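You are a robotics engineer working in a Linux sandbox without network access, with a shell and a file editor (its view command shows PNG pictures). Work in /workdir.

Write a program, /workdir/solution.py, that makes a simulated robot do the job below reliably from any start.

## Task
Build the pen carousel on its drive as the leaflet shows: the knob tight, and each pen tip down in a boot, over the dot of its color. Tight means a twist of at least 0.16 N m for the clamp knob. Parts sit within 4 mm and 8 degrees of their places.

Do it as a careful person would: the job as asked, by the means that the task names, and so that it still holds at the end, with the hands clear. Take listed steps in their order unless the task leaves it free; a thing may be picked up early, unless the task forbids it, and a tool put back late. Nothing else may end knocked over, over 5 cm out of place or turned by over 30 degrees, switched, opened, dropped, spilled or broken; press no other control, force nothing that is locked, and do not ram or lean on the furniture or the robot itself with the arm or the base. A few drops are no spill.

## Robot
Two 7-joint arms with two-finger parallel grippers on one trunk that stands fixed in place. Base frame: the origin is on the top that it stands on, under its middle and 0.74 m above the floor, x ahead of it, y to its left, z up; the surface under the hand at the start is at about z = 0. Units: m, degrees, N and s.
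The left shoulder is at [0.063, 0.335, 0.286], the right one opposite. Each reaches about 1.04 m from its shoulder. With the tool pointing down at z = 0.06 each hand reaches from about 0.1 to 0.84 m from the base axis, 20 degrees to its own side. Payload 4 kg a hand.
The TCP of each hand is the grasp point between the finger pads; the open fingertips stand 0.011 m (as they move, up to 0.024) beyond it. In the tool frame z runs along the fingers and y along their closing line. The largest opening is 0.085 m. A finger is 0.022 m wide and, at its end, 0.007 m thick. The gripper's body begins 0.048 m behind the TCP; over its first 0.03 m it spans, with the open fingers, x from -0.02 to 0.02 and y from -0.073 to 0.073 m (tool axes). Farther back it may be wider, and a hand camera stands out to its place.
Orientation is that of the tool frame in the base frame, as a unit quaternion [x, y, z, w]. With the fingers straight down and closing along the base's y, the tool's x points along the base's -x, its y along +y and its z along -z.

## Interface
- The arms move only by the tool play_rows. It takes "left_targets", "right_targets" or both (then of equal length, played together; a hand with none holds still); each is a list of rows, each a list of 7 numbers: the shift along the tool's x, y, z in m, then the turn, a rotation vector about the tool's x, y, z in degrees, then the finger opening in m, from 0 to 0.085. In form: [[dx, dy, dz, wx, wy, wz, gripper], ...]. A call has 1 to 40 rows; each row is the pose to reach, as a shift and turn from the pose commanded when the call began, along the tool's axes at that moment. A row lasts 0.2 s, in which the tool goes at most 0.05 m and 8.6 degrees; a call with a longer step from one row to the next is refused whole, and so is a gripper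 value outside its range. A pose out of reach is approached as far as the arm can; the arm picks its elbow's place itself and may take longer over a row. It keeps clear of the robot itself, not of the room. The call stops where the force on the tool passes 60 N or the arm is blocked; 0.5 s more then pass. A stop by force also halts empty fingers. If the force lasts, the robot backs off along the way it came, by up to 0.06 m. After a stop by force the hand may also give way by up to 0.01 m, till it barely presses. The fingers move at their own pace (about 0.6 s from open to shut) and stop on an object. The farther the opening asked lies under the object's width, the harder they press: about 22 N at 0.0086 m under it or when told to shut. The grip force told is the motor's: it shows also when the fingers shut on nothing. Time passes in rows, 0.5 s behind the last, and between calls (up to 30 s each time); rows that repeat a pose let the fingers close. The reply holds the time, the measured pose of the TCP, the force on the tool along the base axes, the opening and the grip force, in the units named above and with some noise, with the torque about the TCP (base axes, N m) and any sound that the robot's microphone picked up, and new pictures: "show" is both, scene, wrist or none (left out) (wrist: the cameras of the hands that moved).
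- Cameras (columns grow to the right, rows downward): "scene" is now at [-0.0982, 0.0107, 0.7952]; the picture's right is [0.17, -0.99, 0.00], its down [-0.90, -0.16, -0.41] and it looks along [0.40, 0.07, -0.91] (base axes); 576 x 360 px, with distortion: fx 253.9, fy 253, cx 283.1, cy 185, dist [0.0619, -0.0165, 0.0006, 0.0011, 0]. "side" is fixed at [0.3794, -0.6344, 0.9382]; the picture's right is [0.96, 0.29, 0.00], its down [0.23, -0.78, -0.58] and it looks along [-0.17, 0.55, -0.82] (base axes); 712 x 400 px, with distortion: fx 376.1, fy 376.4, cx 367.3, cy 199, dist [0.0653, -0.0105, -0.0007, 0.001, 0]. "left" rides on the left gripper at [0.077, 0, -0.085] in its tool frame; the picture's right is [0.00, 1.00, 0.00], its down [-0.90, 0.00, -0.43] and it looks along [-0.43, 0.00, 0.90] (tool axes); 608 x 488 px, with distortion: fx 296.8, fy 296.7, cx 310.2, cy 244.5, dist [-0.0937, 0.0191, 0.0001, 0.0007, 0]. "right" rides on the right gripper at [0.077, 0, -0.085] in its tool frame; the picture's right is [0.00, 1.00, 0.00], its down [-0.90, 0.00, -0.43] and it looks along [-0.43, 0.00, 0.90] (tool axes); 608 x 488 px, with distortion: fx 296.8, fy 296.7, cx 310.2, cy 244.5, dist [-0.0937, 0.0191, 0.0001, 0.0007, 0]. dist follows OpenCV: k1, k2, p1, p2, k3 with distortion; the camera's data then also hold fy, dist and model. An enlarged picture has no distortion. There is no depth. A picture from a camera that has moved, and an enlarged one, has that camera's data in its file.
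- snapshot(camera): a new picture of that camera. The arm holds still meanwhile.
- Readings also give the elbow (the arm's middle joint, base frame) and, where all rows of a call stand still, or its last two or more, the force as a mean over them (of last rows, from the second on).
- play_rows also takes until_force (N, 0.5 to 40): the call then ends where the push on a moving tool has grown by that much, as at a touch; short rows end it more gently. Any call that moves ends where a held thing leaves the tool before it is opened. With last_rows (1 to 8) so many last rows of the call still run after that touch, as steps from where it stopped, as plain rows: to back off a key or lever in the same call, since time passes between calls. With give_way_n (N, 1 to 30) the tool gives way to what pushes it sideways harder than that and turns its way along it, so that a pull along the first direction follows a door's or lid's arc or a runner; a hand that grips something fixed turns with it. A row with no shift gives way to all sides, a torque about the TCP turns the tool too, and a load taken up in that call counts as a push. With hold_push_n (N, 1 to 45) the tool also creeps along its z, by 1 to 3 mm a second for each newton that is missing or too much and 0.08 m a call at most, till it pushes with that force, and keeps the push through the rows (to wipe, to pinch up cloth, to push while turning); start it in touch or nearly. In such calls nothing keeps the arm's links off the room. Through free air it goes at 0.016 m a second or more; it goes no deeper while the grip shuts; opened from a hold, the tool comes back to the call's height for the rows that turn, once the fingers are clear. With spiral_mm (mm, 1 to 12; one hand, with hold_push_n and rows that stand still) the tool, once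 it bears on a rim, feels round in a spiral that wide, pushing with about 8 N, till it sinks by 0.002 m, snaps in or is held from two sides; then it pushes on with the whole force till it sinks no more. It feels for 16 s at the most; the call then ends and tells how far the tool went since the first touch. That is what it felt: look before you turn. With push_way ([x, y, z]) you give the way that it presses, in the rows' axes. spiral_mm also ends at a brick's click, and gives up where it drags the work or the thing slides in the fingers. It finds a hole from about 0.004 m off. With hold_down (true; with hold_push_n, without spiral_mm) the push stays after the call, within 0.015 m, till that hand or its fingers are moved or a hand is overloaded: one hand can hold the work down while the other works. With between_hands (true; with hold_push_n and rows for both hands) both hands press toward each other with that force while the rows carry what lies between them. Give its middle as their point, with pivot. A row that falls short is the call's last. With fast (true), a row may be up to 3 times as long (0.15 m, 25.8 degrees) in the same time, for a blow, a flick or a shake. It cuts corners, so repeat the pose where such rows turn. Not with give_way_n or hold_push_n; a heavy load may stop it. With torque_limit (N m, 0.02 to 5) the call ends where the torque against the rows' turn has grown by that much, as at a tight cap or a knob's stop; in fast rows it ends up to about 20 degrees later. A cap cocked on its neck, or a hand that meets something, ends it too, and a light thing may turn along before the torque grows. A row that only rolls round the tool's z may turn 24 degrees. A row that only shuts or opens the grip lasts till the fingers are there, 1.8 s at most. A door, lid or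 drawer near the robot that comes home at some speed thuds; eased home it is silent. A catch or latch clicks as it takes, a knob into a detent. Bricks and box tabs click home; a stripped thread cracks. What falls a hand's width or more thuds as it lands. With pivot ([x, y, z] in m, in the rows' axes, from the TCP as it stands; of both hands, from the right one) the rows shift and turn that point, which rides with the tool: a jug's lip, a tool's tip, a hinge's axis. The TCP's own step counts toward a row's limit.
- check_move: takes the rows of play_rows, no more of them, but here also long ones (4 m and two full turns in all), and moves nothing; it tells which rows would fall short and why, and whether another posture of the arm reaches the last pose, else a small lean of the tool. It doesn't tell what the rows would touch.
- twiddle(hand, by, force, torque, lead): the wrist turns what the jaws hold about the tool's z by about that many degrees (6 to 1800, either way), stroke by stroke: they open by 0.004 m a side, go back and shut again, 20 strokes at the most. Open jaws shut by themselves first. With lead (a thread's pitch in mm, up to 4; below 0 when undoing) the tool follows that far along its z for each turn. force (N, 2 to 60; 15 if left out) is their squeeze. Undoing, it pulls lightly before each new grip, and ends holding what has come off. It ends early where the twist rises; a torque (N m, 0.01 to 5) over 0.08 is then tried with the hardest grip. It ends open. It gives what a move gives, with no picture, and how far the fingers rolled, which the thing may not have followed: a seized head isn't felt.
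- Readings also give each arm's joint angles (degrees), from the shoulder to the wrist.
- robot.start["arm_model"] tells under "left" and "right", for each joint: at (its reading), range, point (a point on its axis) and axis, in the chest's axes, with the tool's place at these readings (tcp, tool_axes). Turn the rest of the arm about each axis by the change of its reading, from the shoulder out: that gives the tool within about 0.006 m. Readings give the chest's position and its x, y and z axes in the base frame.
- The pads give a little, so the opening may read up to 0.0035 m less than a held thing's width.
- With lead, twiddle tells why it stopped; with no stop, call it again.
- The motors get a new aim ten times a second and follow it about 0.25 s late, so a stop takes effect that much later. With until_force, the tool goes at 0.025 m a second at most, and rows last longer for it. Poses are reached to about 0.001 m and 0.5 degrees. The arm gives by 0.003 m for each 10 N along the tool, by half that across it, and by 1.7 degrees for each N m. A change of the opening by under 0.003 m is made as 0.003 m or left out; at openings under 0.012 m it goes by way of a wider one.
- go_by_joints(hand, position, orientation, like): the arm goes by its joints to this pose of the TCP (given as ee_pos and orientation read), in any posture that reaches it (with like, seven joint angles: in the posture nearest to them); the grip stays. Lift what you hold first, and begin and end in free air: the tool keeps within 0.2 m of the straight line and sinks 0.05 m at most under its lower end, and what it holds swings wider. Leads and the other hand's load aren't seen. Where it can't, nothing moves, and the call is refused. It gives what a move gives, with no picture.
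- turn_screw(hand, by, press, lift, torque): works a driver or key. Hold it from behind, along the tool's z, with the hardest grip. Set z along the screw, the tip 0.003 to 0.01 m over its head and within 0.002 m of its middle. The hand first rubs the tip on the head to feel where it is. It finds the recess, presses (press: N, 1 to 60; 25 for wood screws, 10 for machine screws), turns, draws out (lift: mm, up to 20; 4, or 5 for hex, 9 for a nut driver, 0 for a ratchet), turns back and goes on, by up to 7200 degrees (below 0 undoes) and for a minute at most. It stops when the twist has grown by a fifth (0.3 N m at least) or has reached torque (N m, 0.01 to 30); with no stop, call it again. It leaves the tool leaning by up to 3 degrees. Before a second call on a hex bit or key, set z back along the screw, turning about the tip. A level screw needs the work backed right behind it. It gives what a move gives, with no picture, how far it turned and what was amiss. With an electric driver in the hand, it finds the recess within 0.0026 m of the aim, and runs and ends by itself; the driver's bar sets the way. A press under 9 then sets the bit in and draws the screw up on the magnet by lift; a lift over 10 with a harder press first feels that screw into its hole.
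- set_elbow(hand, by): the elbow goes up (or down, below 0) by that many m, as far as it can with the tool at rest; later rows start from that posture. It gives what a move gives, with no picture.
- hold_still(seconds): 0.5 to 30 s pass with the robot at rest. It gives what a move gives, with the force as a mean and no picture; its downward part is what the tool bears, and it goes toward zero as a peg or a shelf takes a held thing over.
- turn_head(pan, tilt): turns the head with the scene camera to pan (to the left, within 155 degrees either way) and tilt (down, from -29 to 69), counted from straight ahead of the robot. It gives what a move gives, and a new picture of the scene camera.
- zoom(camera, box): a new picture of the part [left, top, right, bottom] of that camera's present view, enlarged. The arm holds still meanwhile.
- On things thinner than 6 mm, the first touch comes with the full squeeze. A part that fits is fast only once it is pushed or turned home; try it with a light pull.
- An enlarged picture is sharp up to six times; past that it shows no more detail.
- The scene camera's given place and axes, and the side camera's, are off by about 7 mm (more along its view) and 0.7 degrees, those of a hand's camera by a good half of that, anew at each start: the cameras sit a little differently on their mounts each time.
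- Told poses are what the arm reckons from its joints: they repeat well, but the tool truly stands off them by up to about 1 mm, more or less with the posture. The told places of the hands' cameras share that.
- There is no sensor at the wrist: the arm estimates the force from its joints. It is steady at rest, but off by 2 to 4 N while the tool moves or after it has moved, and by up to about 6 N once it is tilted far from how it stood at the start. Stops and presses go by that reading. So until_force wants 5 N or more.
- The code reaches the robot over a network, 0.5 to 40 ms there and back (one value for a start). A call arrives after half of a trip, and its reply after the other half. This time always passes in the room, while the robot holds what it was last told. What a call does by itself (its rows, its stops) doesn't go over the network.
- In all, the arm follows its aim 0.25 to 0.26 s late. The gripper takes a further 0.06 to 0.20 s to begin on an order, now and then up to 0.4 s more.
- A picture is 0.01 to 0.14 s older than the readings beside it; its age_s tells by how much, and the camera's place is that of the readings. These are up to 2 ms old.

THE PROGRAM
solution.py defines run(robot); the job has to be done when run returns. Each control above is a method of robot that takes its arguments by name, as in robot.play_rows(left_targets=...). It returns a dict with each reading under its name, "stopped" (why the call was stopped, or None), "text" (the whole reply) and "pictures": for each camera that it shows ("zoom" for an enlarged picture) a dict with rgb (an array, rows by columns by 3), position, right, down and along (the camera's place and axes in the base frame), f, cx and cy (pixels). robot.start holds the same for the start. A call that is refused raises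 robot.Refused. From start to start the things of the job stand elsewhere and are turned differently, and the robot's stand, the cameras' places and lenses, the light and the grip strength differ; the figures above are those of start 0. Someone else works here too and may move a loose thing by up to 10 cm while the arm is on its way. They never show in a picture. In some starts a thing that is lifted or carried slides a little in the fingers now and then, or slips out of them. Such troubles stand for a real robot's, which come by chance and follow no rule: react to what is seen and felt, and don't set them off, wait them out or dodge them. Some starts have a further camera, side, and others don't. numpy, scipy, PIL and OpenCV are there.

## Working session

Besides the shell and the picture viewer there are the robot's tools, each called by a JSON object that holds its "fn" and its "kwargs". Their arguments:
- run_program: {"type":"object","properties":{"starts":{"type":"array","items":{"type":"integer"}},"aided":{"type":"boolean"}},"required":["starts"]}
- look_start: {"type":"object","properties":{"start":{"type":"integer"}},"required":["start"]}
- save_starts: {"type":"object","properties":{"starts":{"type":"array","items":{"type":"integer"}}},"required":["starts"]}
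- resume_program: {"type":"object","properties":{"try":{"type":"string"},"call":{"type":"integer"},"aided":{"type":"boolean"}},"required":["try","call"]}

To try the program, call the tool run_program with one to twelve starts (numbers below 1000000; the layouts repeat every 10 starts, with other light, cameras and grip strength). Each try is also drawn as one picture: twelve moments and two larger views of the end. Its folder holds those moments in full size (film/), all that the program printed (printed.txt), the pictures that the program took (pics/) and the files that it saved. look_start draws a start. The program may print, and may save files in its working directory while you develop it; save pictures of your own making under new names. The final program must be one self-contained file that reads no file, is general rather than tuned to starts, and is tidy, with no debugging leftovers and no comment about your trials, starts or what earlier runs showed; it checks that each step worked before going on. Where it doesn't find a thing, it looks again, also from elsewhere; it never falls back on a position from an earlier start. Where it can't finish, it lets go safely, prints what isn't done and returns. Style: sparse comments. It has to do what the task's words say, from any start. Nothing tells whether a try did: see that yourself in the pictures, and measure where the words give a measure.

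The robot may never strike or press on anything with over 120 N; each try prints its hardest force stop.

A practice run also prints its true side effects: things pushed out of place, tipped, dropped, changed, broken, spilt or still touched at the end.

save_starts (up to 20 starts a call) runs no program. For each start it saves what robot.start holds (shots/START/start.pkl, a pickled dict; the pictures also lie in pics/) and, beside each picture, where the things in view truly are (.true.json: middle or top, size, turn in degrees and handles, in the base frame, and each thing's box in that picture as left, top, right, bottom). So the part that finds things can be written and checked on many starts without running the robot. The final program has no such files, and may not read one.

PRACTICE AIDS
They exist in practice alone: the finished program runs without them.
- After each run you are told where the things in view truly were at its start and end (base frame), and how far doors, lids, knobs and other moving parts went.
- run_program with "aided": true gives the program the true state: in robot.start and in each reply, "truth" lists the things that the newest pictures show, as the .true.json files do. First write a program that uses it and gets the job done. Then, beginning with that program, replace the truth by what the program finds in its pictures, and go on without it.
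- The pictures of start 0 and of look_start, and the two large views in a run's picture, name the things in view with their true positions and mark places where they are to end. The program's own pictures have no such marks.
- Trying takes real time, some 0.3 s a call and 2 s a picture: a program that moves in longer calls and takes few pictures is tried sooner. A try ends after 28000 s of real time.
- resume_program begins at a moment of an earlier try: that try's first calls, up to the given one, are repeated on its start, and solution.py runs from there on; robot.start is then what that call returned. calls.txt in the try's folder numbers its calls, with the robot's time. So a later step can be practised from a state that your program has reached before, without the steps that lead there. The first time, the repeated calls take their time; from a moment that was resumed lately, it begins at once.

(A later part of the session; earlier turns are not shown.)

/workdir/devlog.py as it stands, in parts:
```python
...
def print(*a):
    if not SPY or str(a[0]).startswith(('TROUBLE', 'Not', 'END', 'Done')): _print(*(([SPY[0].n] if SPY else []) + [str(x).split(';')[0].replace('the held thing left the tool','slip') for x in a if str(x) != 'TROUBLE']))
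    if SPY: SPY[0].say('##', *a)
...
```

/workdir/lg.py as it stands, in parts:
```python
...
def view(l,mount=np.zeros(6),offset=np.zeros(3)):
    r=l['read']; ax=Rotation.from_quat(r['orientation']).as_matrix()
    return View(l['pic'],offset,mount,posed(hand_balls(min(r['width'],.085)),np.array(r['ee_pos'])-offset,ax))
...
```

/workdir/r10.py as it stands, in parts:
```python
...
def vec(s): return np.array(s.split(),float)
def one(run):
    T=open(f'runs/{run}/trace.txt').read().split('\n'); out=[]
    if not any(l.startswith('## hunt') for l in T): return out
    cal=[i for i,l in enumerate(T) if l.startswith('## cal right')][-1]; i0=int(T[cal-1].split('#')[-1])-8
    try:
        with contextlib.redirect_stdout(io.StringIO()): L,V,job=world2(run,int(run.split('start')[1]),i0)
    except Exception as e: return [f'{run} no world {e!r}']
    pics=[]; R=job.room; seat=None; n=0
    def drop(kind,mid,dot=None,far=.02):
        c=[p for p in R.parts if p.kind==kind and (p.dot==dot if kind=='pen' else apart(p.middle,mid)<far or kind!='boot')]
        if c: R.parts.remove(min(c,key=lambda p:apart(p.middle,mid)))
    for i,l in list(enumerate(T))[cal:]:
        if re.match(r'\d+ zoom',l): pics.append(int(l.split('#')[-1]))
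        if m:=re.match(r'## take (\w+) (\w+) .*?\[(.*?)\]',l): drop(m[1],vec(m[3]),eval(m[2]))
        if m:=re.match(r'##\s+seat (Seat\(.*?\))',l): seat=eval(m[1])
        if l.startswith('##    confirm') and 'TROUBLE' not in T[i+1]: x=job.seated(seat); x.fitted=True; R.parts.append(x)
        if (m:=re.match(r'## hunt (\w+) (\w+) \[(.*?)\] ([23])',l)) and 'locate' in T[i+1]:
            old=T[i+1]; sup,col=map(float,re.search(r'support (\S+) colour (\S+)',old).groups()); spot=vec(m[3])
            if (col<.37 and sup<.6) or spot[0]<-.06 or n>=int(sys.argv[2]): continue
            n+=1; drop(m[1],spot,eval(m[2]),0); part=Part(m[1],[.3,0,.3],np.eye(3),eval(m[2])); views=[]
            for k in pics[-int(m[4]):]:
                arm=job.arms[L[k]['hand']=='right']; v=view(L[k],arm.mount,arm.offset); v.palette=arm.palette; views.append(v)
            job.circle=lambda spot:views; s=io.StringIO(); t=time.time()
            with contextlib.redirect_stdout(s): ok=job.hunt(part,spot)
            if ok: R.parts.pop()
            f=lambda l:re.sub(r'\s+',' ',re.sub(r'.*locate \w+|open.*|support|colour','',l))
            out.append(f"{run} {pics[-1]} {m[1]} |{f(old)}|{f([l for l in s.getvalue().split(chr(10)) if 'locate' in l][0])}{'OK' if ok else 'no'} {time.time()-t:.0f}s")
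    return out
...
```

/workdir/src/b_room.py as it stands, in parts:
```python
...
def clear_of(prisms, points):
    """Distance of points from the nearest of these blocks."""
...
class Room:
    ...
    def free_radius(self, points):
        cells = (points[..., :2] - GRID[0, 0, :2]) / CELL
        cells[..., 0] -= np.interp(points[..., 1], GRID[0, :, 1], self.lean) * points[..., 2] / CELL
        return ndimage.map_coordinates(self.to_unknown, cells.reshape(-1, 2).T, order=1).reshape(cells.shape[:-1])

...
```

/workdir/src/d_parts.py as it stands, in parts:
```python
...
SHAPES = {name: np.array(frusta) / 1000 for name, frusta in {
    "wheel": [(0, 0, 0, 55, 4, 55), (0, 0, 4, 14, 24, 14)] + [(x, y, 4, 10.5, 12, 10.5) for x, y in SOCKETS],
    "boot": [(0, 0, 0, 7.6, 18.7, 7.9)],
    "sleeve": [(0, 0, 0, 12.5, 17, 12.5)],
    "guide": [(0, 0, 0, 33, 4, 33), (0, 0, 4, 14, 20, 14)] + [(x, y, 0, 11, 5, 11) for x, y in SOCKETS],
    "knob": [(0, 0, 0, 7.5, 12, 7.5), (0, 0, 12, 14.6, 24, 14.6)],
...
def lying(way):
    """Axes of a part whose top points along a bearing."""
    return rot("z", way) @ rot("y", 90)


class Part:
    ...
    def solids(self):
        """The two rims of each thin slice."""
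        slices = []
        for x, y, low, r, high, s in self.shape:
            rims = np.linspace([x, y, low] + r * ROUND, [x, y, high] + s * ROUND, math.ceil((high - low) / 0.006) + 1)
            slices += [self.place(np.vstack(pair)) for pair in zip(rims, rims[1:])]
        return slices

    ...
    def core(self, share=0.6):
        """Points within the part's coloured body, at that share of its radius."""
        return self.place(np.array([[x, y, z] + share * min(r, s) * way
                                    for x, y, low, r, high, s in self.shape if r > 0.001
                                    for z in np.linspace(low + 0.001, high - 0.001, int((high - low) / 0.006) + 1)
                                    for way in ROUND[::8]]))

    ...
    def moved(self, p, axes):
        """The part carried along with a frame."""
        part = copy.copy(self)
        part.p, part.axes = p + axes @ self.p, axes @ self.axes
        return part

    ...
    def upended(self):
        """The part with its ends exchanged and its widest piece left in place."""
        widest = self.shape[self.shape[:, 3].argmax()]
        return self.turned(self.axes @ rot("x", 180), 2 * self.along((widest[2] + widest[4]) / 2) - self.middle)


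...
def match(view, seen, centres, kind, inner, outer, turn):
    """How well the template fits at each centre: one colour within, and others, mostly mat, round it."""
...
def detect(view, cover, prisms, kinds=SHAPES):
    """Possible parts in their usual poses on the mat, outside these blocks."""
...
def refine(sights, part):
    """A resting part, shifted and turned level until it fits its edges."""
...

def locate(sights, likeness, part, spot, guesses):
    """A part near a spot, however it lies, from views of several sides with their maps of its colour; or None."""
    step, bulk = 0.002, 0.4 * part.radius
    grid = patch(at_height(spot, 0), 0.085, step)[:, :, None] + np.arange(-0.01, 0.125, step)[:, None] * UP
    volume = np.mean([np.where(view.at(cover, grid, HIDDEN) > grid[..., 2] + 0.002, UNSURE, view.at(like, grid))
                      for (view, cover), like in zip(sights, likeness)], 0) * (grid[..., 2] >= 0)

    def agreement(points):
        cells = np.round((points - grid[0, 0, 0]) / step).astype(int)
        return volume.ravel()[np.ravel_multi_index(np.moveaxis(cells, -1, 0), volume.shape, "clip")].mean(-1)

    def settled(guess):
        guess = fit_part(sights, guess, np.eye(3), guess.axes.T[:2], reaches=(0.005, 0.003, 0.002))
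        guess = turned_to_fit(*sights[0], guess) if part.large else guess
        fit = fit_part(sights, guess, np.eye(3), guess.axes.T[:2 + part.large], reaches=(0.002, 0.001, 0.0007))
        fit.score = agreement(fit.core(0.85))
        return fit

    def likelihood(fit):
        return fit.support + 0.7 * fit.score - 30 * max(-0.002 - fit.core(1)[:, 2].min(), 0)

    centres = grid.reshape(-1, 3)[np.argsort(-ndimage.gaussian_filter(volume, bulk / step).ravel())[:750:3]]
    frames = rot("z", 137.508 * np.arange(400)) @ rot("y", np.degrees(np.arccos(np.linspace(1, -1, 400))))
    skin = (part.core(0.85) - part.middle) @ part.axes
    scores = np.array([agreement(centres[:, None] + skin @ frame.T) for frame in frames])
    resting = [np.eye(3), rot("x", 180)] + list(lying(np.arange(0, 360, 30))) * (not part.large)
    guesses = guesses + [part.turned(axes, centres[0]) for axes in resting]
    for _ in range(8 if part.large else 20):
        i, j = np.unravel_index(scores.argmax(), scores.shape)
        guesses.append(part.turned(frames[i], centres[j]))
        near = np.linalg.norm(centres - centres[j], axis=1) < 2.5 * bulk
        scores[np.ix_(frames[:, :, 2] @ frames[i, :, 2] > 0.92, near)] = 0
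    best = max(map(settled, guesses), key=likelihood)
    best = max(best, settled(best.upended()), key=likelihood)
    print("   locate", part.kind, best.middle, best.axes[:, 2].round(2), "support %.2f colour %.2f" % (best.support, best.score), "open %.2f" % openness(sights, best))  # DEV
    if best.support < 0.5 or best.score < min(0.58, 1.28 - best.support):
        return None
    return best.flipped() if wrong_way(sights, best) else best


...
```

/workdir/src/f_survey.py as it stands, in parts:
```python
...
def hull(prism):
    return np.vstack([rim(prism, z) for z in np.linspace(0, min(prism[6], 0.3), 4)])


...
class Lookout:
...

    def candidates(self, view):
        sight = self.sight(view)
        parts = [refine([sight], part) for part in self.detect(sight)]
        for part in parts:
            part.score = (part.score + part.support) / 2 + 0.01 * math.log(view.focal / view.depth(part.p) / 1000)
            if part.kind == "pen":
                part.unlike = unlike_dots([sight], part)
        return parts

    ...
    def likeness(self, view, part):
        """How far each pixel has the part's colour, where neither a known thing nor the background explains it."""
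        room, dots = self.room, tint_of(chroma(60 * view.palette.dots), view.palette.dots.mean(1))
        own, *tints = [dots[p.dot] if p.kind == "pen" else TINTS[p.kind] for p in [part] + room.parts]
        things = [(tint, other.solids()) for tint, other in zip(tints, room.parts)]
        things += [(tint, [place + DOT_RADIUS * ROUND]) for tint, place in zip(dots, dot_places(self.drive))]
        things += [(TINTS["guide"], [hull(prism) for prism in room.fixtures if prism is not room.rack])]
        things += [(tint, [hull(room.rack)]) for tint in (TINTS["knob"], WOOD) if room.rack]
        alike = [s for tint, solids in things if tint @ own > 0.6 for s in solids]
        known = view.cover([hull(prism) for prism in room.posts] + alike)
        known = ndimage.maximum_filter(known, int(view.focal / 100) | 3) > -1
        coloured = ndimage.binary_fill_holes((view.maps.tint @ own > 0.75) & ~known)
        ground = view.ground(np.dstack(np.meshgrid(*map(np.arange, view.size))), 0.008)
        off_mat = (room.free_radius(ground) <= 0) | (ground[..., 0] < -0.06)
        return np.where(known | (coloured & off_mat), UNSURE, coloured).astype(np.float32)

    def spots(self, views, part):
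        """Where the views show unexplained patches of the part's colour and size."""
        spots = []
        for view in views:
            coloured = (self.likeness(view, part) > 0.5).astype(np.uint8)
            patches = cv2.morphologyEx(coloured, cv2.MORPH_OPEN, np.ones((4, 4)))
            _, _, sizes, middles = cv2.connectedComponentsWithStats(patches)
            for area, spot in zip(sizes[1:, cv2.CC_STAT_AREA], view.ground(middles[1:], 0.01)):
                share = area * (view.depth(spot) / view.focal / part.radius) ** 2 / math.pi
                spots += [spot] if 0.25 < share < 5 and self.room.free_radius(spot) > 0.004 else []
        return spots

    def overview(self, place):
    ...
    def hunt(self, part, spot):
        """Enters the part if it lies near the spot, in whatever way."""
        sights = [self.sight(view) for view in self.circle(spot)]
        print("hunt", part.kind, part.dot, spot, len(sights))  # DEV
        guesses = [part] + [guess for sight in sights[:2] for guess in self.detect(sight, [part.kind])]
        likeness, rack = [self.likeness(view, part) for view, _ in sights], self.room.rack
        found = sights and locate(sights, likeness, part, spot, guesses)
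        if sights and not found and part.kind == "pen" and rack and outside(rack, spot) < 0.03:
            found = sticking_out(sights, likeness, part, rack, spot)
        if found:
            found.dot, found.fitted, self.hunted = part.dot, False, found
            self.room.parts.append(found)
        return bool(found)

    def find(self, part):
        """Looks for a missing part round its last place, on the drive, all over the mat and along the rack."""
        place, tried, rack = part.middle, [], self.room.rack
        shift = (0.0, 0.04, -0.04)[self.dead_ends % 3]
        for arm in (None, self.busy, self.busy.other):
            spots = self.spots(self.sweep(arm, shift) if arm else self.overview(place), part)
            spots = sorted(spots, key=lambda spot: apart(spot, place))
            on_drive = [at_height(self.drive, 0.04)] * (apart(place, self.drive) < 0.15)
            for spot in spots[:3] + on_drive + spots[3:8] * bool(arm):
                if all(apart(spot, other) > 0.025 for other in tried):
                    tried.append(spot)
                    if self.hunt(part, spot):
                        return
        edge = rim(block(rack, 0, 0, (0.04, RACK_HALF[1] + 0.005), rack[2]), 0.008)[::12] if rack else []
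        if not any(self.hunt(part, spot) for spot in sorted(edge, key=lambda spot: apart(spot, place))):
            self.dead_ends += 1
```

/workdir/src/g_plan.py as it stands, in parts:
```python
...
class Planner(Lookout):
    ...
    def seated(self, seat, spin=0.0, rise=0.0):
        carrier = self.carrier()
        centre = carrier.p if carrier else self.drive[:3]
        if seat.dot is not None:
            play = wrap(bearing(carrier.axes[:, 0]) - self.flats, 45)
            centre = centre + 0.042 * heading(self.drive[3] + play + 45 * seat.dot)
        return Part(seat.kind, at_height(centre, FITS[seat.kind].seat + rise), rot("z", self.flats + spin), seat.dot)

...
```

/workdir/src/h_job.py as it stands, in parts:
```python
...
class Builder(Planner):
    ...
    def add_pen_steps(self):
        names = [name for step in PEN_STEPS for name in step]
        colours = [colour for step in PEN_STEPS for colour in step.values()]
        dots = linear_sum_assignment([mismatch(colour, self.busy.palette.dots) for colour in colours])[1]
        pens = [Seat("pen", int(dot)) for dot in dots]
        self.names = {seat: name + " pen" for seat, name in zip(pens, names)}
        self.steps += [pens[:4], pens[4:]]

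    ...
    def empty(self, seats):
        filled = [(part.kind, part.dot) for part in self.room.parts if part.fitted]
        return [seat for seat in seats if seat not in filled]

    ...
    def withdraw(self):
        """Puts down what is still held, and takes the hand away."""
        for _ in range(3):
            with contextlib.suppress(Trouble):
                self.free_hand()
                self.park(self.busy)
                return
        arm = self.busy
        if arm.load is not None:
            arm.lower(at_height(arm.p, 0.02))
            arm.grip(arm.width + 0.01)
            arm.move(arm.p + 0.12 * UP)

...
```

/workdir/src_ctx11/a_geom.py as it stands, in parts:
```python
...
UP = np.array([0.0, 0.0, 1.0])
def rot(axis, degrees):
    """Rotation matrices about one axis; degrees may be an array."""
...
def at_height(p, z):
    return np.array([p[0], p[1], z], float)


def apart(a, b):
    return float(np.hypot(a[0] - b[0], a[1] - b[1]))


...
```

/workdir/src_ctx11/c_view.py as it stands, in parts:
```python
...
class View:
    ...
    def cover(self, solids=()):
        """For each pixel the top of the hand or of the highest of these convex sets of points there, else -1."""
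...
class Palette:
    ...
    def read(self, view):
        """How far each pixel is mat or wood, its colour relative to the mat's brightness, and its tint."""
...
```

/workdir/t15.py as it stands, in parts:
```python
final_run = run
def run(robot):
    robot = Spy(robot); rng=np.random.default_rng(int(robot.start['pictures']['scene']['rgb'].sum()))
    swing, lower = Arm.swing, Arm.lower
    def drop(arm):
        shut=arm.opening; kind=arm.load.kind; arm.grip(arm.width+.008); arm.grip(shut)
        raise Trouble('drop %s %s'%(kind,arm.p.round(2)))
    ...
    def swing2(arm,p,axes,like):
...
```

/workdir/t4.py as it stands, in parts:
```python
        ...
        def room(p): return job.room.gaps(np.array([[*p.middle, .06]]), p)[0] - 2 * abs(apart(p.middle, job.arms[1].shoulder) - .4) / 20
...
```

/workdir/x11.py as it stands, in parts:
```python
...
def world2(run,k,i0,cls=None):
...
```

View /workdir/v/a.png

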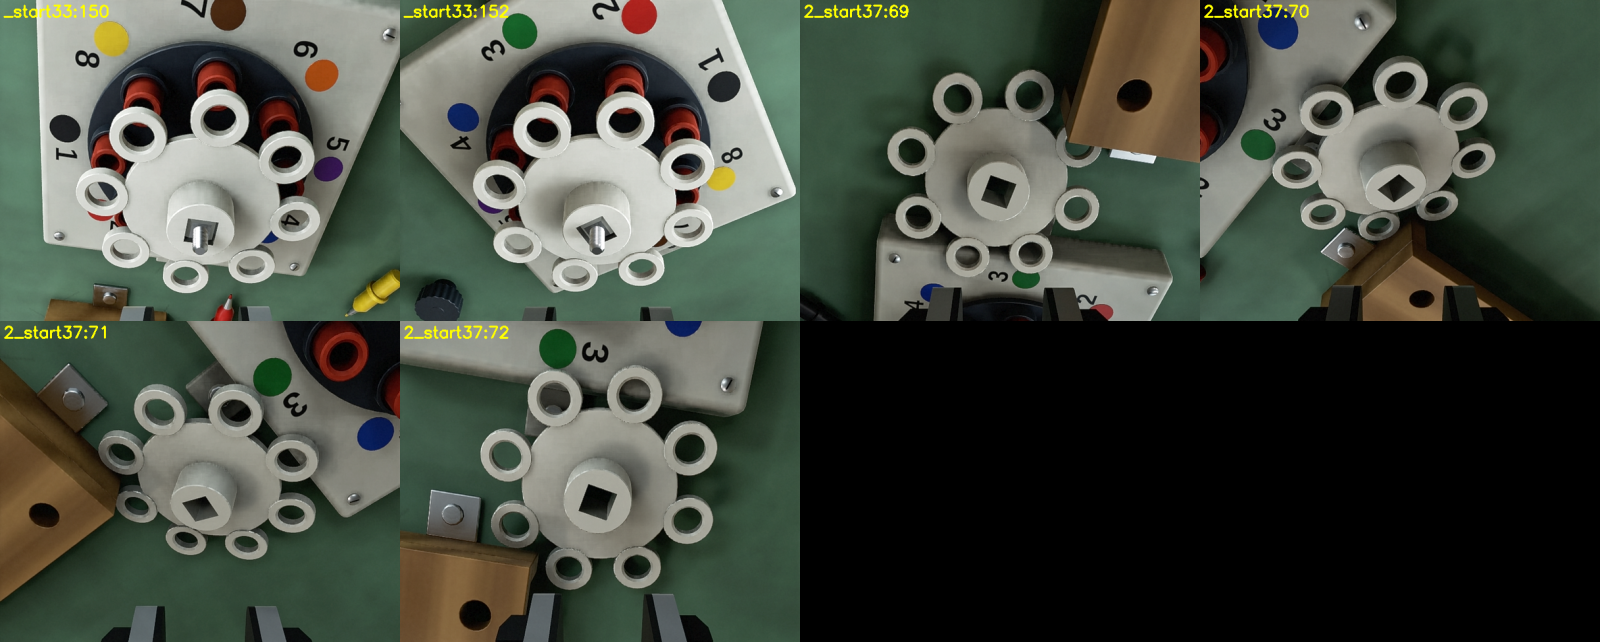

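```bash
cd /workdir && python3 - <<'E'
def sub(f,a,b):
    s=open(f).read(); assert s.count(a)==1,(f,a,s.count(a)); open(f,'w').write(s.replace(a,b))
f='src/d_parts.py'
sub(f,'''        return fit.support + 0.7 * fit.score - 30 * max(-0.002 - fit.core(1)[:, 2].min(), 0)
''','''        sunk = max(-0.002 - fit.core(1)[:, 2].min(), 0)
        return fit.support + 0.7 * fit.score - 30 * sunk - 0.3 * (fit.large and fit.axes[2, 2] < 0)
''')
sub(f,'''    resting = [np.eye(3), rot("x", 180)] + list(lying(np.arange(0, 360, 30))) * (not part.large)
''','''    resting = [np.eye(3)] + [rot("x", 180), *lying(np.arange(0, 360, 30))] * (not part.large)
''')
f='src/f_survey.py'
sub(f,'''        known = view.cover([hull(prism) for prism in room.posts] + alike)
        known = ndimage.maximum_filter(known, int(view.focal / 100) | 3) > -1
''','''        discs = [other.solids()[0] for other in room.parts if other.large]
        known = view.cover([hull(prism) for prism in room.posts] + alike) >= np.maximum(view.cover(discs), 0)
        known = ndimage.maximum_filter(known, int(view.focal / 100) | 3)
''')
sub(f,'''        guesses = [part] + [guess for sight in sights[:2] for guess in self.detect(sight, [part.kind])]
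''','''        guesses = [part.moved(-fall * UP, np.eye(3)) for fall in np.arange(0, part.p[2], 0.008)]
        guesses = [guess for guess in guesses if apart(guess.middle, spot) < 0.06]
        guesses += [guess for sight in sights[:2] for guess in self.detect(sight, [part.kind])]
''')
s=open('r10.py').read()
s=s.replace("part=Part(m[1],[.3,0,.3],np.eye(3),eval(m[2]))","part=Part(m[1],at_height(job.drive,.125),np.eye(3),eval(m[2]))").replace("(col<.37 and sup<.6) or spot[0]<-.06","(apart(spot,job.drive)>.13) or (len(sys.argv)>3 and m[1] not in sys.argv[3])")
open('r10.py','w').write(s)
E
./mk.sh t15.py; grep -E "^##" runs/042_start35/trace.txt | sed -e 's/  */ /g' | cut -c1-120 | awk '/drop pen/{p=1} /t in sight/{p=0} p' | grep -E "take|TROUBLE|seat|locate|stick" | grep -v "colour 0.35" | cut -c4-90 | sed -e 's/support //;s/colour //' | head -44; timeout 400 python3 r10.py '042_start3[347]' 4 guide | cut -c5-
```

```text
TROUBLE drop pen [ 0.38 -0.08 0.15]
locate pen [ 0.3796 -0.0887 0.0349] [-0.98 -0.15 0.15] 0.80 0.92 open 0.
take pen 6 right cost 5.0 [ 0.1213 -0.0269 0.0082] 0.012 0.024 -40
TROUBLE drop pen [ 0.28 -0.13 0.15]
locate pen [ 0.0577 -0.0306 0.0082] [-0.98 -0.18 0.11] 0.84 0.74 open 0.
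take pen 6 right cost 4.4 [ 0.0573 -0.0308 0.0082] 0.012 0.024 -40
TROUBLE drop pen [ 0.22 -0.02 0.15]
locate pen [0.1323 0.109 0.0089] [-0.89 0.42 0.15] 0.71 0.90 open 0.29
take pen 6 right cost 2.3 [0.1326 0.1094 0.0089] 0.012 0.024 -35
TROUBLE the pen slipped out
locate pen [0.2368 0.062 0.0091] [-0.99 0.07 0.09] 0.77 0.83 open 0.01
take pen 7 right cost 4.5 [ 0.1306 -0.2368 0.0082] 0.012 0.024 40
take pen 7 right cost 1.5 [ 0.4551 -0.2997 0.0082] 0.012 0.024 -35
TROUBLE drop pen [ 0.36 -0.08 0.18]
locate pen [ 0.456 -0.1563 0.0127] [-0.82 -0.56 0.11] 0.82 0.28 open -0.
sticking [ 0.2779 -0.1909] -110 1 0.49;
sticking [ 0.2787 -0.1821] 86 1 0.39;
sticking [ 0.2829 -0.3603] 175 1 0.72;
sticking [ 0.2537 -0.3699] -127 11 0.34;
take pen 6 right cost 4.5 [0.2365 0.0624 0.0091] 0.012 0.024 -33
seat Seat(kind='pen', dot=6) fall 2.8 cost 0.2 [ 0.1024 0.2575 -0.2077]
TROUBLE the purple pen isn't where it was
locate pen [ 0.493 -0.0929 0.0091] [-0.12 0.98 0.15] 0.75 0.92 open 0.18
take pen 0 right cost 0.7 [ 0.4931 -0.0938 0.0091] 0.012 0.024 45
TROUBLE drop pen [ 0.37 -0.04 0.15]
locate pen [ 0.3598 -0.0258 0.0771] [-0.03 -0.01 1. ] 0.78 0.72 open -1.
TROUBLE the orange pen isn't where it was
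locate pen [0.1855 0.112 0.0088] [-0.98 -0.14 0.14] 0.75 0.96 open -0.18
take pen 1 right cost 4.1 [0.1857 0.1117 0.0088] 0.012 0.024 -20
TROUBLE stopped (right hand): the held thing left the tool; the commanded pose is now t
locate pen [0.1503 0.0438 0.0089] [ 0.17 -0.97 0.16] 0.89 0.97 open -0.2
take pen 1 left cost 1.2 [0.15 0.0433 0.0089] 0.012 0.024 -45
TROUBLE drop pen [0.35 0.02 0.15]
locate pen [0.3474 0.0048 0.077 ] [-0.03 0.01 1. ] 0.80 0.57 open -1.16
take pen 1 left cost 0.4 [0.3476 0.0047 0.077 ] 0.012 0.024 0
seat Seat(kind='pen', dot=1) fall 3.2 cost 0.2 [ 0.0642 -0.1349 0.1779]multiprocessing.pool.RemoteTraceback: 
"""
Traceback (most recent call last):
  File "/workdir/r10.py", line 20, in one
    if l.startswith('##    confirm') and 'TROUBLE' not in T[i+1]: x=job.seated(seat); x.fitted=True; R.parts.append(x)
                                                                    ~~~~~~~~~~^^^^^^
  File "<string>", line 1477, in seated
AttributeError: 'NoneType' object has no attribute 'axes'
"""

The above exception was the direct cause of the following exception:

Traceback (most recent call last):
  File "/workdir/r10.py", line 36, in <module>
    for o in P.imap(one,runs):
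             ~~~~~~^^^^^^^^^^
AttributeError: 'NoneType' object has no attribute 'axes'
```

```bash
cd /workdir && python3 - <<'E'
s=open('r10.py').read()
s=s.replace("drop(m[1],vec(m[3]),eval(m[2]))\n","""
            drop(m[1],vec(m[3]),eval(m[2]))
            for step in job.steps:
                if step[0].kind==m[1] or (m[1]=='boot' and step[0].kind!='wheel'): break
                for st in job.empty(step): x=job.seated(st); x.fitted=True; R.parts.append(x)
""")
open('r10.py','w').write(s)
E
timeout 500 python3 r10.py '042_start3[347]' 4 guide | cut -c5- | tail -12;  timeout 400 python3 r10.py '042_start31' 14 pen | cut -c5- | tail -14; grep -E "^##" runs/042_start31/trace.txt | sed -e 's/  */ /g' | awk '/drop pen .0.27 0.06/{p=1} p' | grep -E "take|TROUBLE|seat|locate|lay" | grep -v "colour 0.3" | cut -c4-85 | sed -e 's/support //;s/colour //' | head -24
```

```text
start33 152 guide | [ 0.3166 -0.0756 0.0448] [-0.01 0.72 -0.7 ] 0.28 0.39 | [ 0.3157 -0.0248 0.0806] [-0. 0. 1.] 0.83 0.62 OK 7s
start33 216 guide | [ 0.3489 -0.0261 0.066 ] [-0.72 0. -0.69] 0.34 0.42 | [ 0.3158 -0.0247 0.0808] [-0. 0. 1.] 0.83 0.61 OK 7s
start33 277 guide | [ 0.3527 -0.0226 0.0712] [-0.64 -0.61 -0.46] 0.32 0.36 | [ 0.3155 -0.0246 0.0806] [-0. 0. 1.] 0.80 0.64 OK 7s
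start33 315 guide | [ 0.3456 -0.0195 0.0511] [ 1. 0.04 -0.01] 0.28 0.35 | [ 0.3158 -0.0245 0.0805] [ 0. -0. 1.] 0.75 0.60 OK 7s
start34 86 guide | [ 0.3527 -0.1907 0.0097] [-0. 0.29 -0.96] 0.79 0.87 | [ 0.3527 -0.1907 0.0097] [-0. 0.29 -0.96] 0.78 0.87 OK 3s
start34 94 guide | [ 0.3498 -0.195 0.0243] [ 0. -0.29 0.96] 0.84 0.87 | [ 0.3498 -0.195 0.0243] [ 0. -0.29 0.96] 0.83 0.87 OK 4s
start37 71 guide | [ 0.2908 -0.1926 0.0105] [ 0. 0.28 -0.96] 0.77 0.88 | [ 0.2908 -0.1926 0.0105] [ 0. 0.29 -0.96] 0.77 0.88 OK 3s
start37 99 guide | [ 0.2821 -0.1907 0.0108] [ 0. 0.29 -0.96] 0.77 0.86 | [ 0.282 -0.195 0.0251] [-0. -0.29 0.96] 0.80 0.84 OK 3s
start31 126 pen | [ 0.2959 -0.004 0.076 ] [ 0. -0. 1.] 0.83 0.66 | [ 0.2958 -0.004 0.076 ] [ 0. -0.01 1. ] 0.83 0.66 OK 1s
start31 141 pen | [ 0.2977 -0.0904 0.0086] [0.98 0.12 0.14] 0.74 0.82 | [ 0.2977 -0.0904 0.0086] [0.98 0.12 0.14] 0.75 0.81 OK 2s
start31 176 pen | [0.2487 0.0504 0.0692] [-0.72 -0.35 -0.6 ] 0.51 0.36 | [0.3141 0.0471 0.1295] [0.38 0.3 0.87] 0.64 0.48 no 1s
start31 183 pen | [ 0.2146 -0.1405 0.0831] [ 0.03 -0.59 0.81] 0.47 0.41 | [ 0.2145 -0.1415 0.0848] [-0.09 0.43 -0.9 ] 0.48 0.45 no 1s
start31 186 pen | [ 0.2874 -0.0501 0.0163] [-0.94 0.1 0.31] 0.65 0.33 | [0.2933 0.0569 0.1185] [ 0.21 -0.67 -0.71] 0.57 0.45 no 1s
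start31 189 pen | [ 0.2671 -0.0566 0.0135] [-0.01 -1. 0.04] 0.56 0.42 | [0.2737 0.0286 0.0946] [-0.08 0.1 0.99] 0.55 0.41 no 2s
start31 198 pen | [ 0.3235 -0.1315 0.1398] [-0.05 -0.52 0.85] 0.68 0.39 | [ 0.2612 -0.0528 0.0121] [ 0.98 -0.05 0.19] 0.52 0.41 no 1s
start31 204 pen | [0.2969 0.1193 0.1253] [-0.38 -0.27 -0.88] 0.67 0.42 | [ 0.2634 -0.0026 0.1115] [ 0.33 0.51 -0.79] 0.56 0.51 no 1s
start31 207 pen | [0.3437 0.0745 0.0157] [ 0.02 -1. 0.05] 0.47 0.50 | [0.344 0.0739 0.0168] [ 0. -1. -0.] 0.49 0.47 no 1s
start31 210 pen | [0.2774 0.0623 0.1018] [-0.49 0.19 -0.85] 0.62 0.37 | [0.3062 0.0292 0.1205] [0.34 0.15 0.93] 0.62 0.55 no 1s
start31 219 pen | [0.3218 0.0061 0.0351] [ 0.35 0.91 -0.21] 0.34 0.53 | [0.2748 0.0203 0.0594] [-0.08 -0.1 -0.99] 0.70 0.35 no 1s
start31 222 pen | [ 0.2838 -0.051 0.0096] [-1. 0. 0.03] 0.57 0.47 | [0.285 0.0112 0.09 ] [ 0.49 -0.06 0.87] 0.56 0.52 no 1s
start31 225 pen | [0.3287 0.1302 0.1408] [-0.54 -0.24 -0.81] 0.73 0.36 | [0.321 0.0777 0.0691] [-0.61 -0.49 -0.62] 0.62 0.35 no 1s
start31 228 pen | [0.2709 0.0488 0.1112] [ 0.3 0.36 -0.88] 0.89 0.34 | [0.2761 0.0614 0.0878] [ 0.37 0.53 -0.76] 0.85 0.38 no 1s
TROUBLE drop pen [0.27 0.06 0.22]
locate pen [ 0.283 -0.0522 0.0106] [-1. -0.01 0.03] 0.51 0.59 open 
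TROUBLE the fingers have no room at the black pen
locate pen [ 0.2146 -0.1405 0.0831] [ 0.03 -0.59 0.81] 0.47 0.41 op
locate pen [ 0.2671 -0.0566 0.0135] [-0.01 -1. 0.04] 0.56 0.42 open
locate pen [ 0.2835 -0.0499 0.0105] [-1. 0. 0.03] 0.50 0.48 open -0
locate pen [0.2969 0.1193 0.1253] [-0.38 -0.27 -0.88] 0.67 0.42 ope
locate pen [0.3437 0.0745 0.0157] [ 0.02 -1. 0.05] 0.47 0.50 open -
locate pen [0.3218 0.0061 0.0351] [ 0.35 0.91 -0.21] 0.34 0.53 open
locate pen [ 0.2838 -0.051 0.0096] [-1. 0. 0.03] 0.57 0.47 open -0.
locate pen [ 0.2203 -0.1185 0.0133] [ 0.78 0.38 -0.5 ] 0.45 0.46 op
take pen 4 right cost 7.4 [ 0.2324 -0.3127 0.0082] 0.012 0.024 35
TROUBLE the fingers didn't get the black pen
take pen 4 right cost 10.6 [ 0.2342 -0.3108 0.0082] 0.012 0.024 19
TROUBLE the fingers didn't get the black pen
take pen 4 right cost 11.2 [ 0.2332 -0.3087 0.0082] 0.012 0.024 0
TROUBLE the fingers didn't get the black pen
take pen 4 right cost 13.4 [ 0.2297 -0.3082 0.0082] 0.012 0.024 0
TROUBLE the fingers didn't get the black pen
TROUBLE the black pen isn't where it was
locate pen [ 0.2154 -0.0495 0.0082] [ 0.99 0.05 -0.14] 0.43 0.44 op
locate pen [0.3426 0.0786 0.0122] [-0.03 0.99 -0.1 ] 0.51 0.44 open
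locate pen [ 0.2978 -0.0495 0.0076] [ 0.98 0.11 -0.16] 0.53 0.49 op
locate pen [ 0.2207 -0.1199 0.0183] [ 0.56 0.32 -0.76] 0.42 0.52 op
```

```bash
cd /workdir && python3 - <<'E'
def sub(f,a,b):
    s=open(f).read(); assert s.count(a)==1,(f,a,s.count(a)); open(f,'w').write(s.replace(a,b))
f='src/d_parts.py'
sub(f,'''        sunk = max(-0.002 - fit.core(1)[:, 2].min(), 0)
        return fit.support + 0.7 * fit.score - 30 * sunk - 0.3 * (fit.large and fit.axes[2, 2] < 0)
''','''        return fit.support + 0.7 * fit.score - 0.3 * (fit.large and fit.axes[2, 2] < 0)
''')
sub(f,'''        fit.score = agreement(fit.core(0.85))
        return fit
''','''        inner = fit.core(0.5) + 0.001 * UP
        fit.score = agreement(fit.core(0.85)) - np.mean((inner[:, 2] < 0) | (clear_of([housing], inner) == 0))
        print("      fit", fit.middle, fit.axes[:, 2].round(2), "%.2f %.2f" % (fit.support, fit.score)) if DEBUG else 0  # DEV
        return fit
''')
sub(f,'def locate(sights, likeness, part, spot, guesses):','DEBUG = 0  # DEV\ndef locate(sights, likeness, part, spot, guesses, housing):')
sub('src/f_survey.py','locate(sights, likeness, part, spot, guesses)','locate(sights, likeness, part, spot, guesses, self.room.fixtures[0])')
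E
grep -E "^##" runs/042_start31/trace.txt | sed -e 's/  */ /g' | awk '/t in sight/{n++} n>=4' | grep -E "take|TROUBLE|seat|locate|lay|stick" | grep -v "colour 0.3" | cut -c4-85 | head -8; sed -i 's/^DEBUG = 0/DEBUG = 1/' src/d_parts.py; ./mk.sh t15.py; sed -e 's/if ok: R.parts.pop()/print(s.getvalue()[-1500:]); R.parts.pop()/' r10.py > r11.py; python3 r11.py 042_start37 1 guide | tail -16 | cut -c1-90;  sed -i 's/^DEBUG = 1/DEBUG = 0/' src/d_parts.py; ./mk.sh t15.py
```

```text
TROUBLE the black pen isn't in sight
locate pen [0.3434 0.0703 0.0166] [ 0. 1. -0.] support 0.59 colour 0.40 open -0.01
locate pen [ 0.2631 -0.0526 0.0107] [-0.98 0.07 -0.2 ] support 0.43 colour 0.59 op
sticking [ 0.2177 -0.1307] -178 5 0.44;
locate pen [ 0.2636 -0.0573 0.0066] [-0.07 -1. 0.03] support 0.40 colour 0.54 open
locate pen [ 0.2581 -0.052 0.0108] [ 1. -0.04 -0.05] support 0.44 colour 0.51 open
locate pen [0.4541 0.2278 0.0086] [-0.63 -0.77 0.1 ] support 0.72 colour 0.78 open
take pen 4 right cost 1.7 [0.4549 0.228 0.0086] 0.012 0.024 45
042_start37 71 guide | [ 0.2908 -0.1926 0.0105] [ 0. 0.28 -0.96] 0.77 0.88 | [ 0.2908 -0.1
hunt guide None [ 0.2916 -0.2002  0.01  ] 3
      fit [ 0.2947 -0.1965  0.0235] [ 0. -0.  1.] 0.30 0.68
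      fit [ 0.2887 -0.1988  0.028 ] [-0.03 -0.38  0.92] 0.34 0.78
      fit [ 0.2917 -0.1951  0.0213] [ 0.09  0.6  -0.8 ] 0.35 0.79
      fit [ 0.2933 -0.1885  0.0203] [-0.24  0.42 -0.87] 0.29 0.75
      fit [ 0.2876 -0.1957  0.0249] [-0.57  0.54 -0.62] 0.33 0.68
      fit [ 0.2959 -0.2001  0.03  ] [ 0.42 -0.48  0.77] 0.34 0.64
      fit [ 0.2953 -0.1921  0.0324] [ 0.37  0.85 -0.38] 0.29 0.68
      fit [ 0.2905 -0.1927  0.0319] [-0.15  0.92 -0.37] 0.29 0.62
      fit [ 0.2962 -0.1886  0.0236] [ 0.33 -0.11  0.94] 0.32 0.59
      fit [ 0.2908 -0.1926  0.0105] [ 0.    0.29 -0.96] 0.77 0.88
   locate guide [ 0.2908 -0.1926  0.0105] [ 0.    0.29 -0.96] support 0.77 colour 0.88 ope
```

```bash
cd /workdir && python3 - <<'E'
def sub(f,a,b):
    s=open(f).read(); assert s.count(a)==1,(f,a,s.count(a)); open(f,'w').write(s.replace(a,b))
f='src/d_parts.py'
sub(f,'''        print("      fit", fit.middle, fit.axes[:, 2].round(2), "%.2f %.2f" % (fit.support, fit.score)) if DEBUG else 0  # DEV
''','')
sub(f,'DEBUG = 0  # DEV\n','')
sub(f,'''    best = max(best, settled(best.upended()), key=likelihood)
''','''    for _ in range(3):
        best = max(best, settled(best), settled(best.upended()), key=likelihood)
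''')
f='src/f_survey.py'
sub(f,'''    def candidates(self, view):
        sight = self.sight(view)
        parts = [refine([sight], part) for part in self.detect(sight)]
''','''    def candidates(self, view, kinds=SHAPES):
        sight = self.sight(view)
        parts = [refine([sight], part) for part in self.detect(sight, kinds)]
''')
sub(f,'''        """Where the views show unexplained patches of the part's colour and size."""
        spots = []
        for view in views:
''','''        """Where the views show the part's shape, then unexplained patches of its colour and size; the nearest first."""
        shaped, plain = [], []
        for view in views:
            shaped += [found.middle for found in self.candidates(view, [part.kind])
                       if found.score > 0.7 and (part.kind != "pen" or found.unlike[part.dot] < 0.8)]
''')
sub(f,'''                spots += [spot] if 0.25 < share < 5 and self.room.free_radius(spot) > 0.004 else []
        return spots
''','''                plain += [spot] * bool(0.25 < share < 5)
        spots = [spot for group in (shaped, plain) for spot in sorted(group, key=lambda spot: apart(spot, part.middle))
                 if self.room.free_radius(spot) > 0.004]
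        return [spot for i, spot in enumerate(spots) if all(apart(spot, other) > 0.02 for other in spots[:i])]
''')
sub(f,'''            spots = sorted(spots, key=lambda spot: apart(spot, place))
''','')
sub(f,'spots[:3] + on_drive + spots[3:8] * bool(arm)','spots[:2] + on_drive + spots[2:6] * bool(arm)')
E
./mk.sh t15.py; timeout 280 python3 r10.py '042_start3[347]' 2 guide | cut -c5- | sed -e 's/|.*|/|/' ; timeout 280 python3 r10.py '042_start3[1278]' 3 wheel | cut -c5-
```

```text
start33 152 guide | [ 0.3157 -0.0248 0.0806] [-0. 0. 1.] 0.83 0.62 OK 10s
start33 216 guide | [ 0.3158 -0.0247 0.0808] [-0. 0. 1.] 0.83 0.61 OK 10s
start34 86 guide | [ 0.3527 -0.195 0.0241] [ 0. -0.29 0.96] 0.83 0.86 OK 6s
start34 94 guide | [ 0.3498 -0.195 0.0243] [ 0. -0.29 0.96] 0.83 0.87 OK 6s
start37 71 guide | [ 0.2908 -0.1968 0.0249] [-0. -0.28 0.96] 0.80 0.86 OK 6s
start37 99 guide | [ 0.282 -0.195 0.0251] [-0. -0.29 0.96] 0.81 0.84 OK 6s
start31 22 wheel | [0.2661 0.0259 0.021 ] [-0.01 -0. -1. ] 0.75 0.62 | [0.266 0.0259 0.0401] [-0. -0. 1.] 0.72 0.84 OK 9s
start31 26 wheel | [0.2663 0.0258 0.0403] [-0. 0. 1.] 0.72 0.83 | [0.2663 0.0258 0.0403] [-0. 0. 1.] 0.72 0.83 OK 8s
start32 22 wheel | [ 0.2438 -0.0013 0.0375] [0. 0. 1.] 0.79 0.99 | [ 0.2438 -0.0013 0.0375] [0. 0. 1.] 0.80 0.99 OK 5s
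start37 22 wheel | [ 0.3229 -0.0132 0.0378] [-0. -0. 1.] 0.72 0.92 | [ 0.3229 -0.0132 0.0378] [-0. -0. 1.] 0.73 0.92 OK 4s
start38 27 wheel | [ 0.3233 -0.0531 0.0723] [0.49 0.85 0.17] 0.39 0.68 | [ 0.3251 -0.0508 0.0761] [0.38 0.86 0.36] 0.39 0.69 no 8s
start38 36 wheel | [ 0.3206 -0.0013 0.0458] [ 0.77 -0.44 -0.46] 0.32 0.42 | [0.3164 0.0027 0.0468] [ 0.91 -0.12 0.4 ] 0.31 0.37 no 8s
start38 45 wheel | [0.3364 0.0316 0.0261] [0.07 0.35 0.93] 0.52 0.90 | [0.3355 0.0334 0.0294] [0. 0.32 0.95] 0.81 0.90 OK 5s
```

```bash
cd /workdir && cat > r12.py <<'E'
# spots from the sweeps of 042_start31 while the black pen was missing
from x11 import *
import io,contextlib,re
run='042_start31'; T=open(f'runs/{run}/trace.txt').read().split('\n'); cal=[i for i,l in enumerate(T) if l.startswith('## cal right')][-1]; i0=int(T[cal-1].split('#')[-1])-8
with contextlib.redirect_stdout(io.StringIO()): L,V,job=world2(run,31,i0)
job.add_pen_steps(); R=job.room; taken={int(m[1]) for l in T[:next(i for i,l in enumerate(T) if 'no room at the black' in l)] if (m:=re.match(r'## take pen (\d)',l))}
R.parts=[p for p in R.parts if p.kind=='pen' and p.dot not in taken]
for step in job.steps:
    for st in step:
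        if st.kind!='pen' or st.dot in taken-{4}: x=job.seated(st); x.fitted=True; R.parts.append(x)
idx=[int(l.split('#')[-1]) for l in T if '[124, 0, 484, 290]' in l and 727<int(l.split()[0])<870]; print(idx)
def vw(i):
    arm=job.arms[L[i]['hand']=='right']; v=view(L[i],arm.mount,arm.offset); v.palette=arm.palette; return v
part=Part('pen',[.27,.06,.2],np.eye(3),4)
for g in (idx[:1],idx[2:8],idx[8:14]):
    t=time.time(); print([L[i]['hand'][0] for i in g],[s[:2].round(2).tolist() for s in job.spots([vw(i) for i in g],part)],'%.0fs'%(time.time()-t))
E
python3 r12.py
```

```text
[173, 180, 190, 191, 192, 193, 194, 195, 211, 212, 213, 214, 215, 216]
['l'] [[0.45, 0.23], [0.26, 0.09], [0.26, 0.01], [0.23, -0.12]] 0s
['l', 'l', 'l', 'l', 'l', 'l'] [[0.45, 0.23], [0.26, 0.09], [0.27, 0.0], [0.21, 0.06], [0.24, 0.0], [0.32, 0.02], [0.34, 0.08], [0.35, 0.02], [0.34, -0.04], [0.24, -0.12], [0.02, -0.06]] 2s
['r', 'r', 'r', 'r', 'r', 'r'] [[0.26, 0.06], [0.23, 0.06], [0.23, 0.11], [0.21, 0.14], [0.34, -0.02], [0.26, -0.06], [0.31, -0.05], [0.23, -0.12], [0.01, 0.08], [0.23, -0.33], [0.11, -0.61]] 3s
```

```bash
cd /workdir && cat final.sh && ./final.sh && wc -l solution.py && awk 'length>120' solution.py | wc -l && grep -n "DEV\|Spy\|pickle\|open(" solution.py | head; python3 -m pyflakes solution.py 2>/dev/null | head; python3 -c "import solution" && echo ok
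```

```text
#!/bin/sh
cat src/*.py | grep -v '# DEV$' > solution.py && python -m py_compile solution.py && wc solution.py
  2023  13034 104778 solution.py
2023 solution.py
0
ok
```

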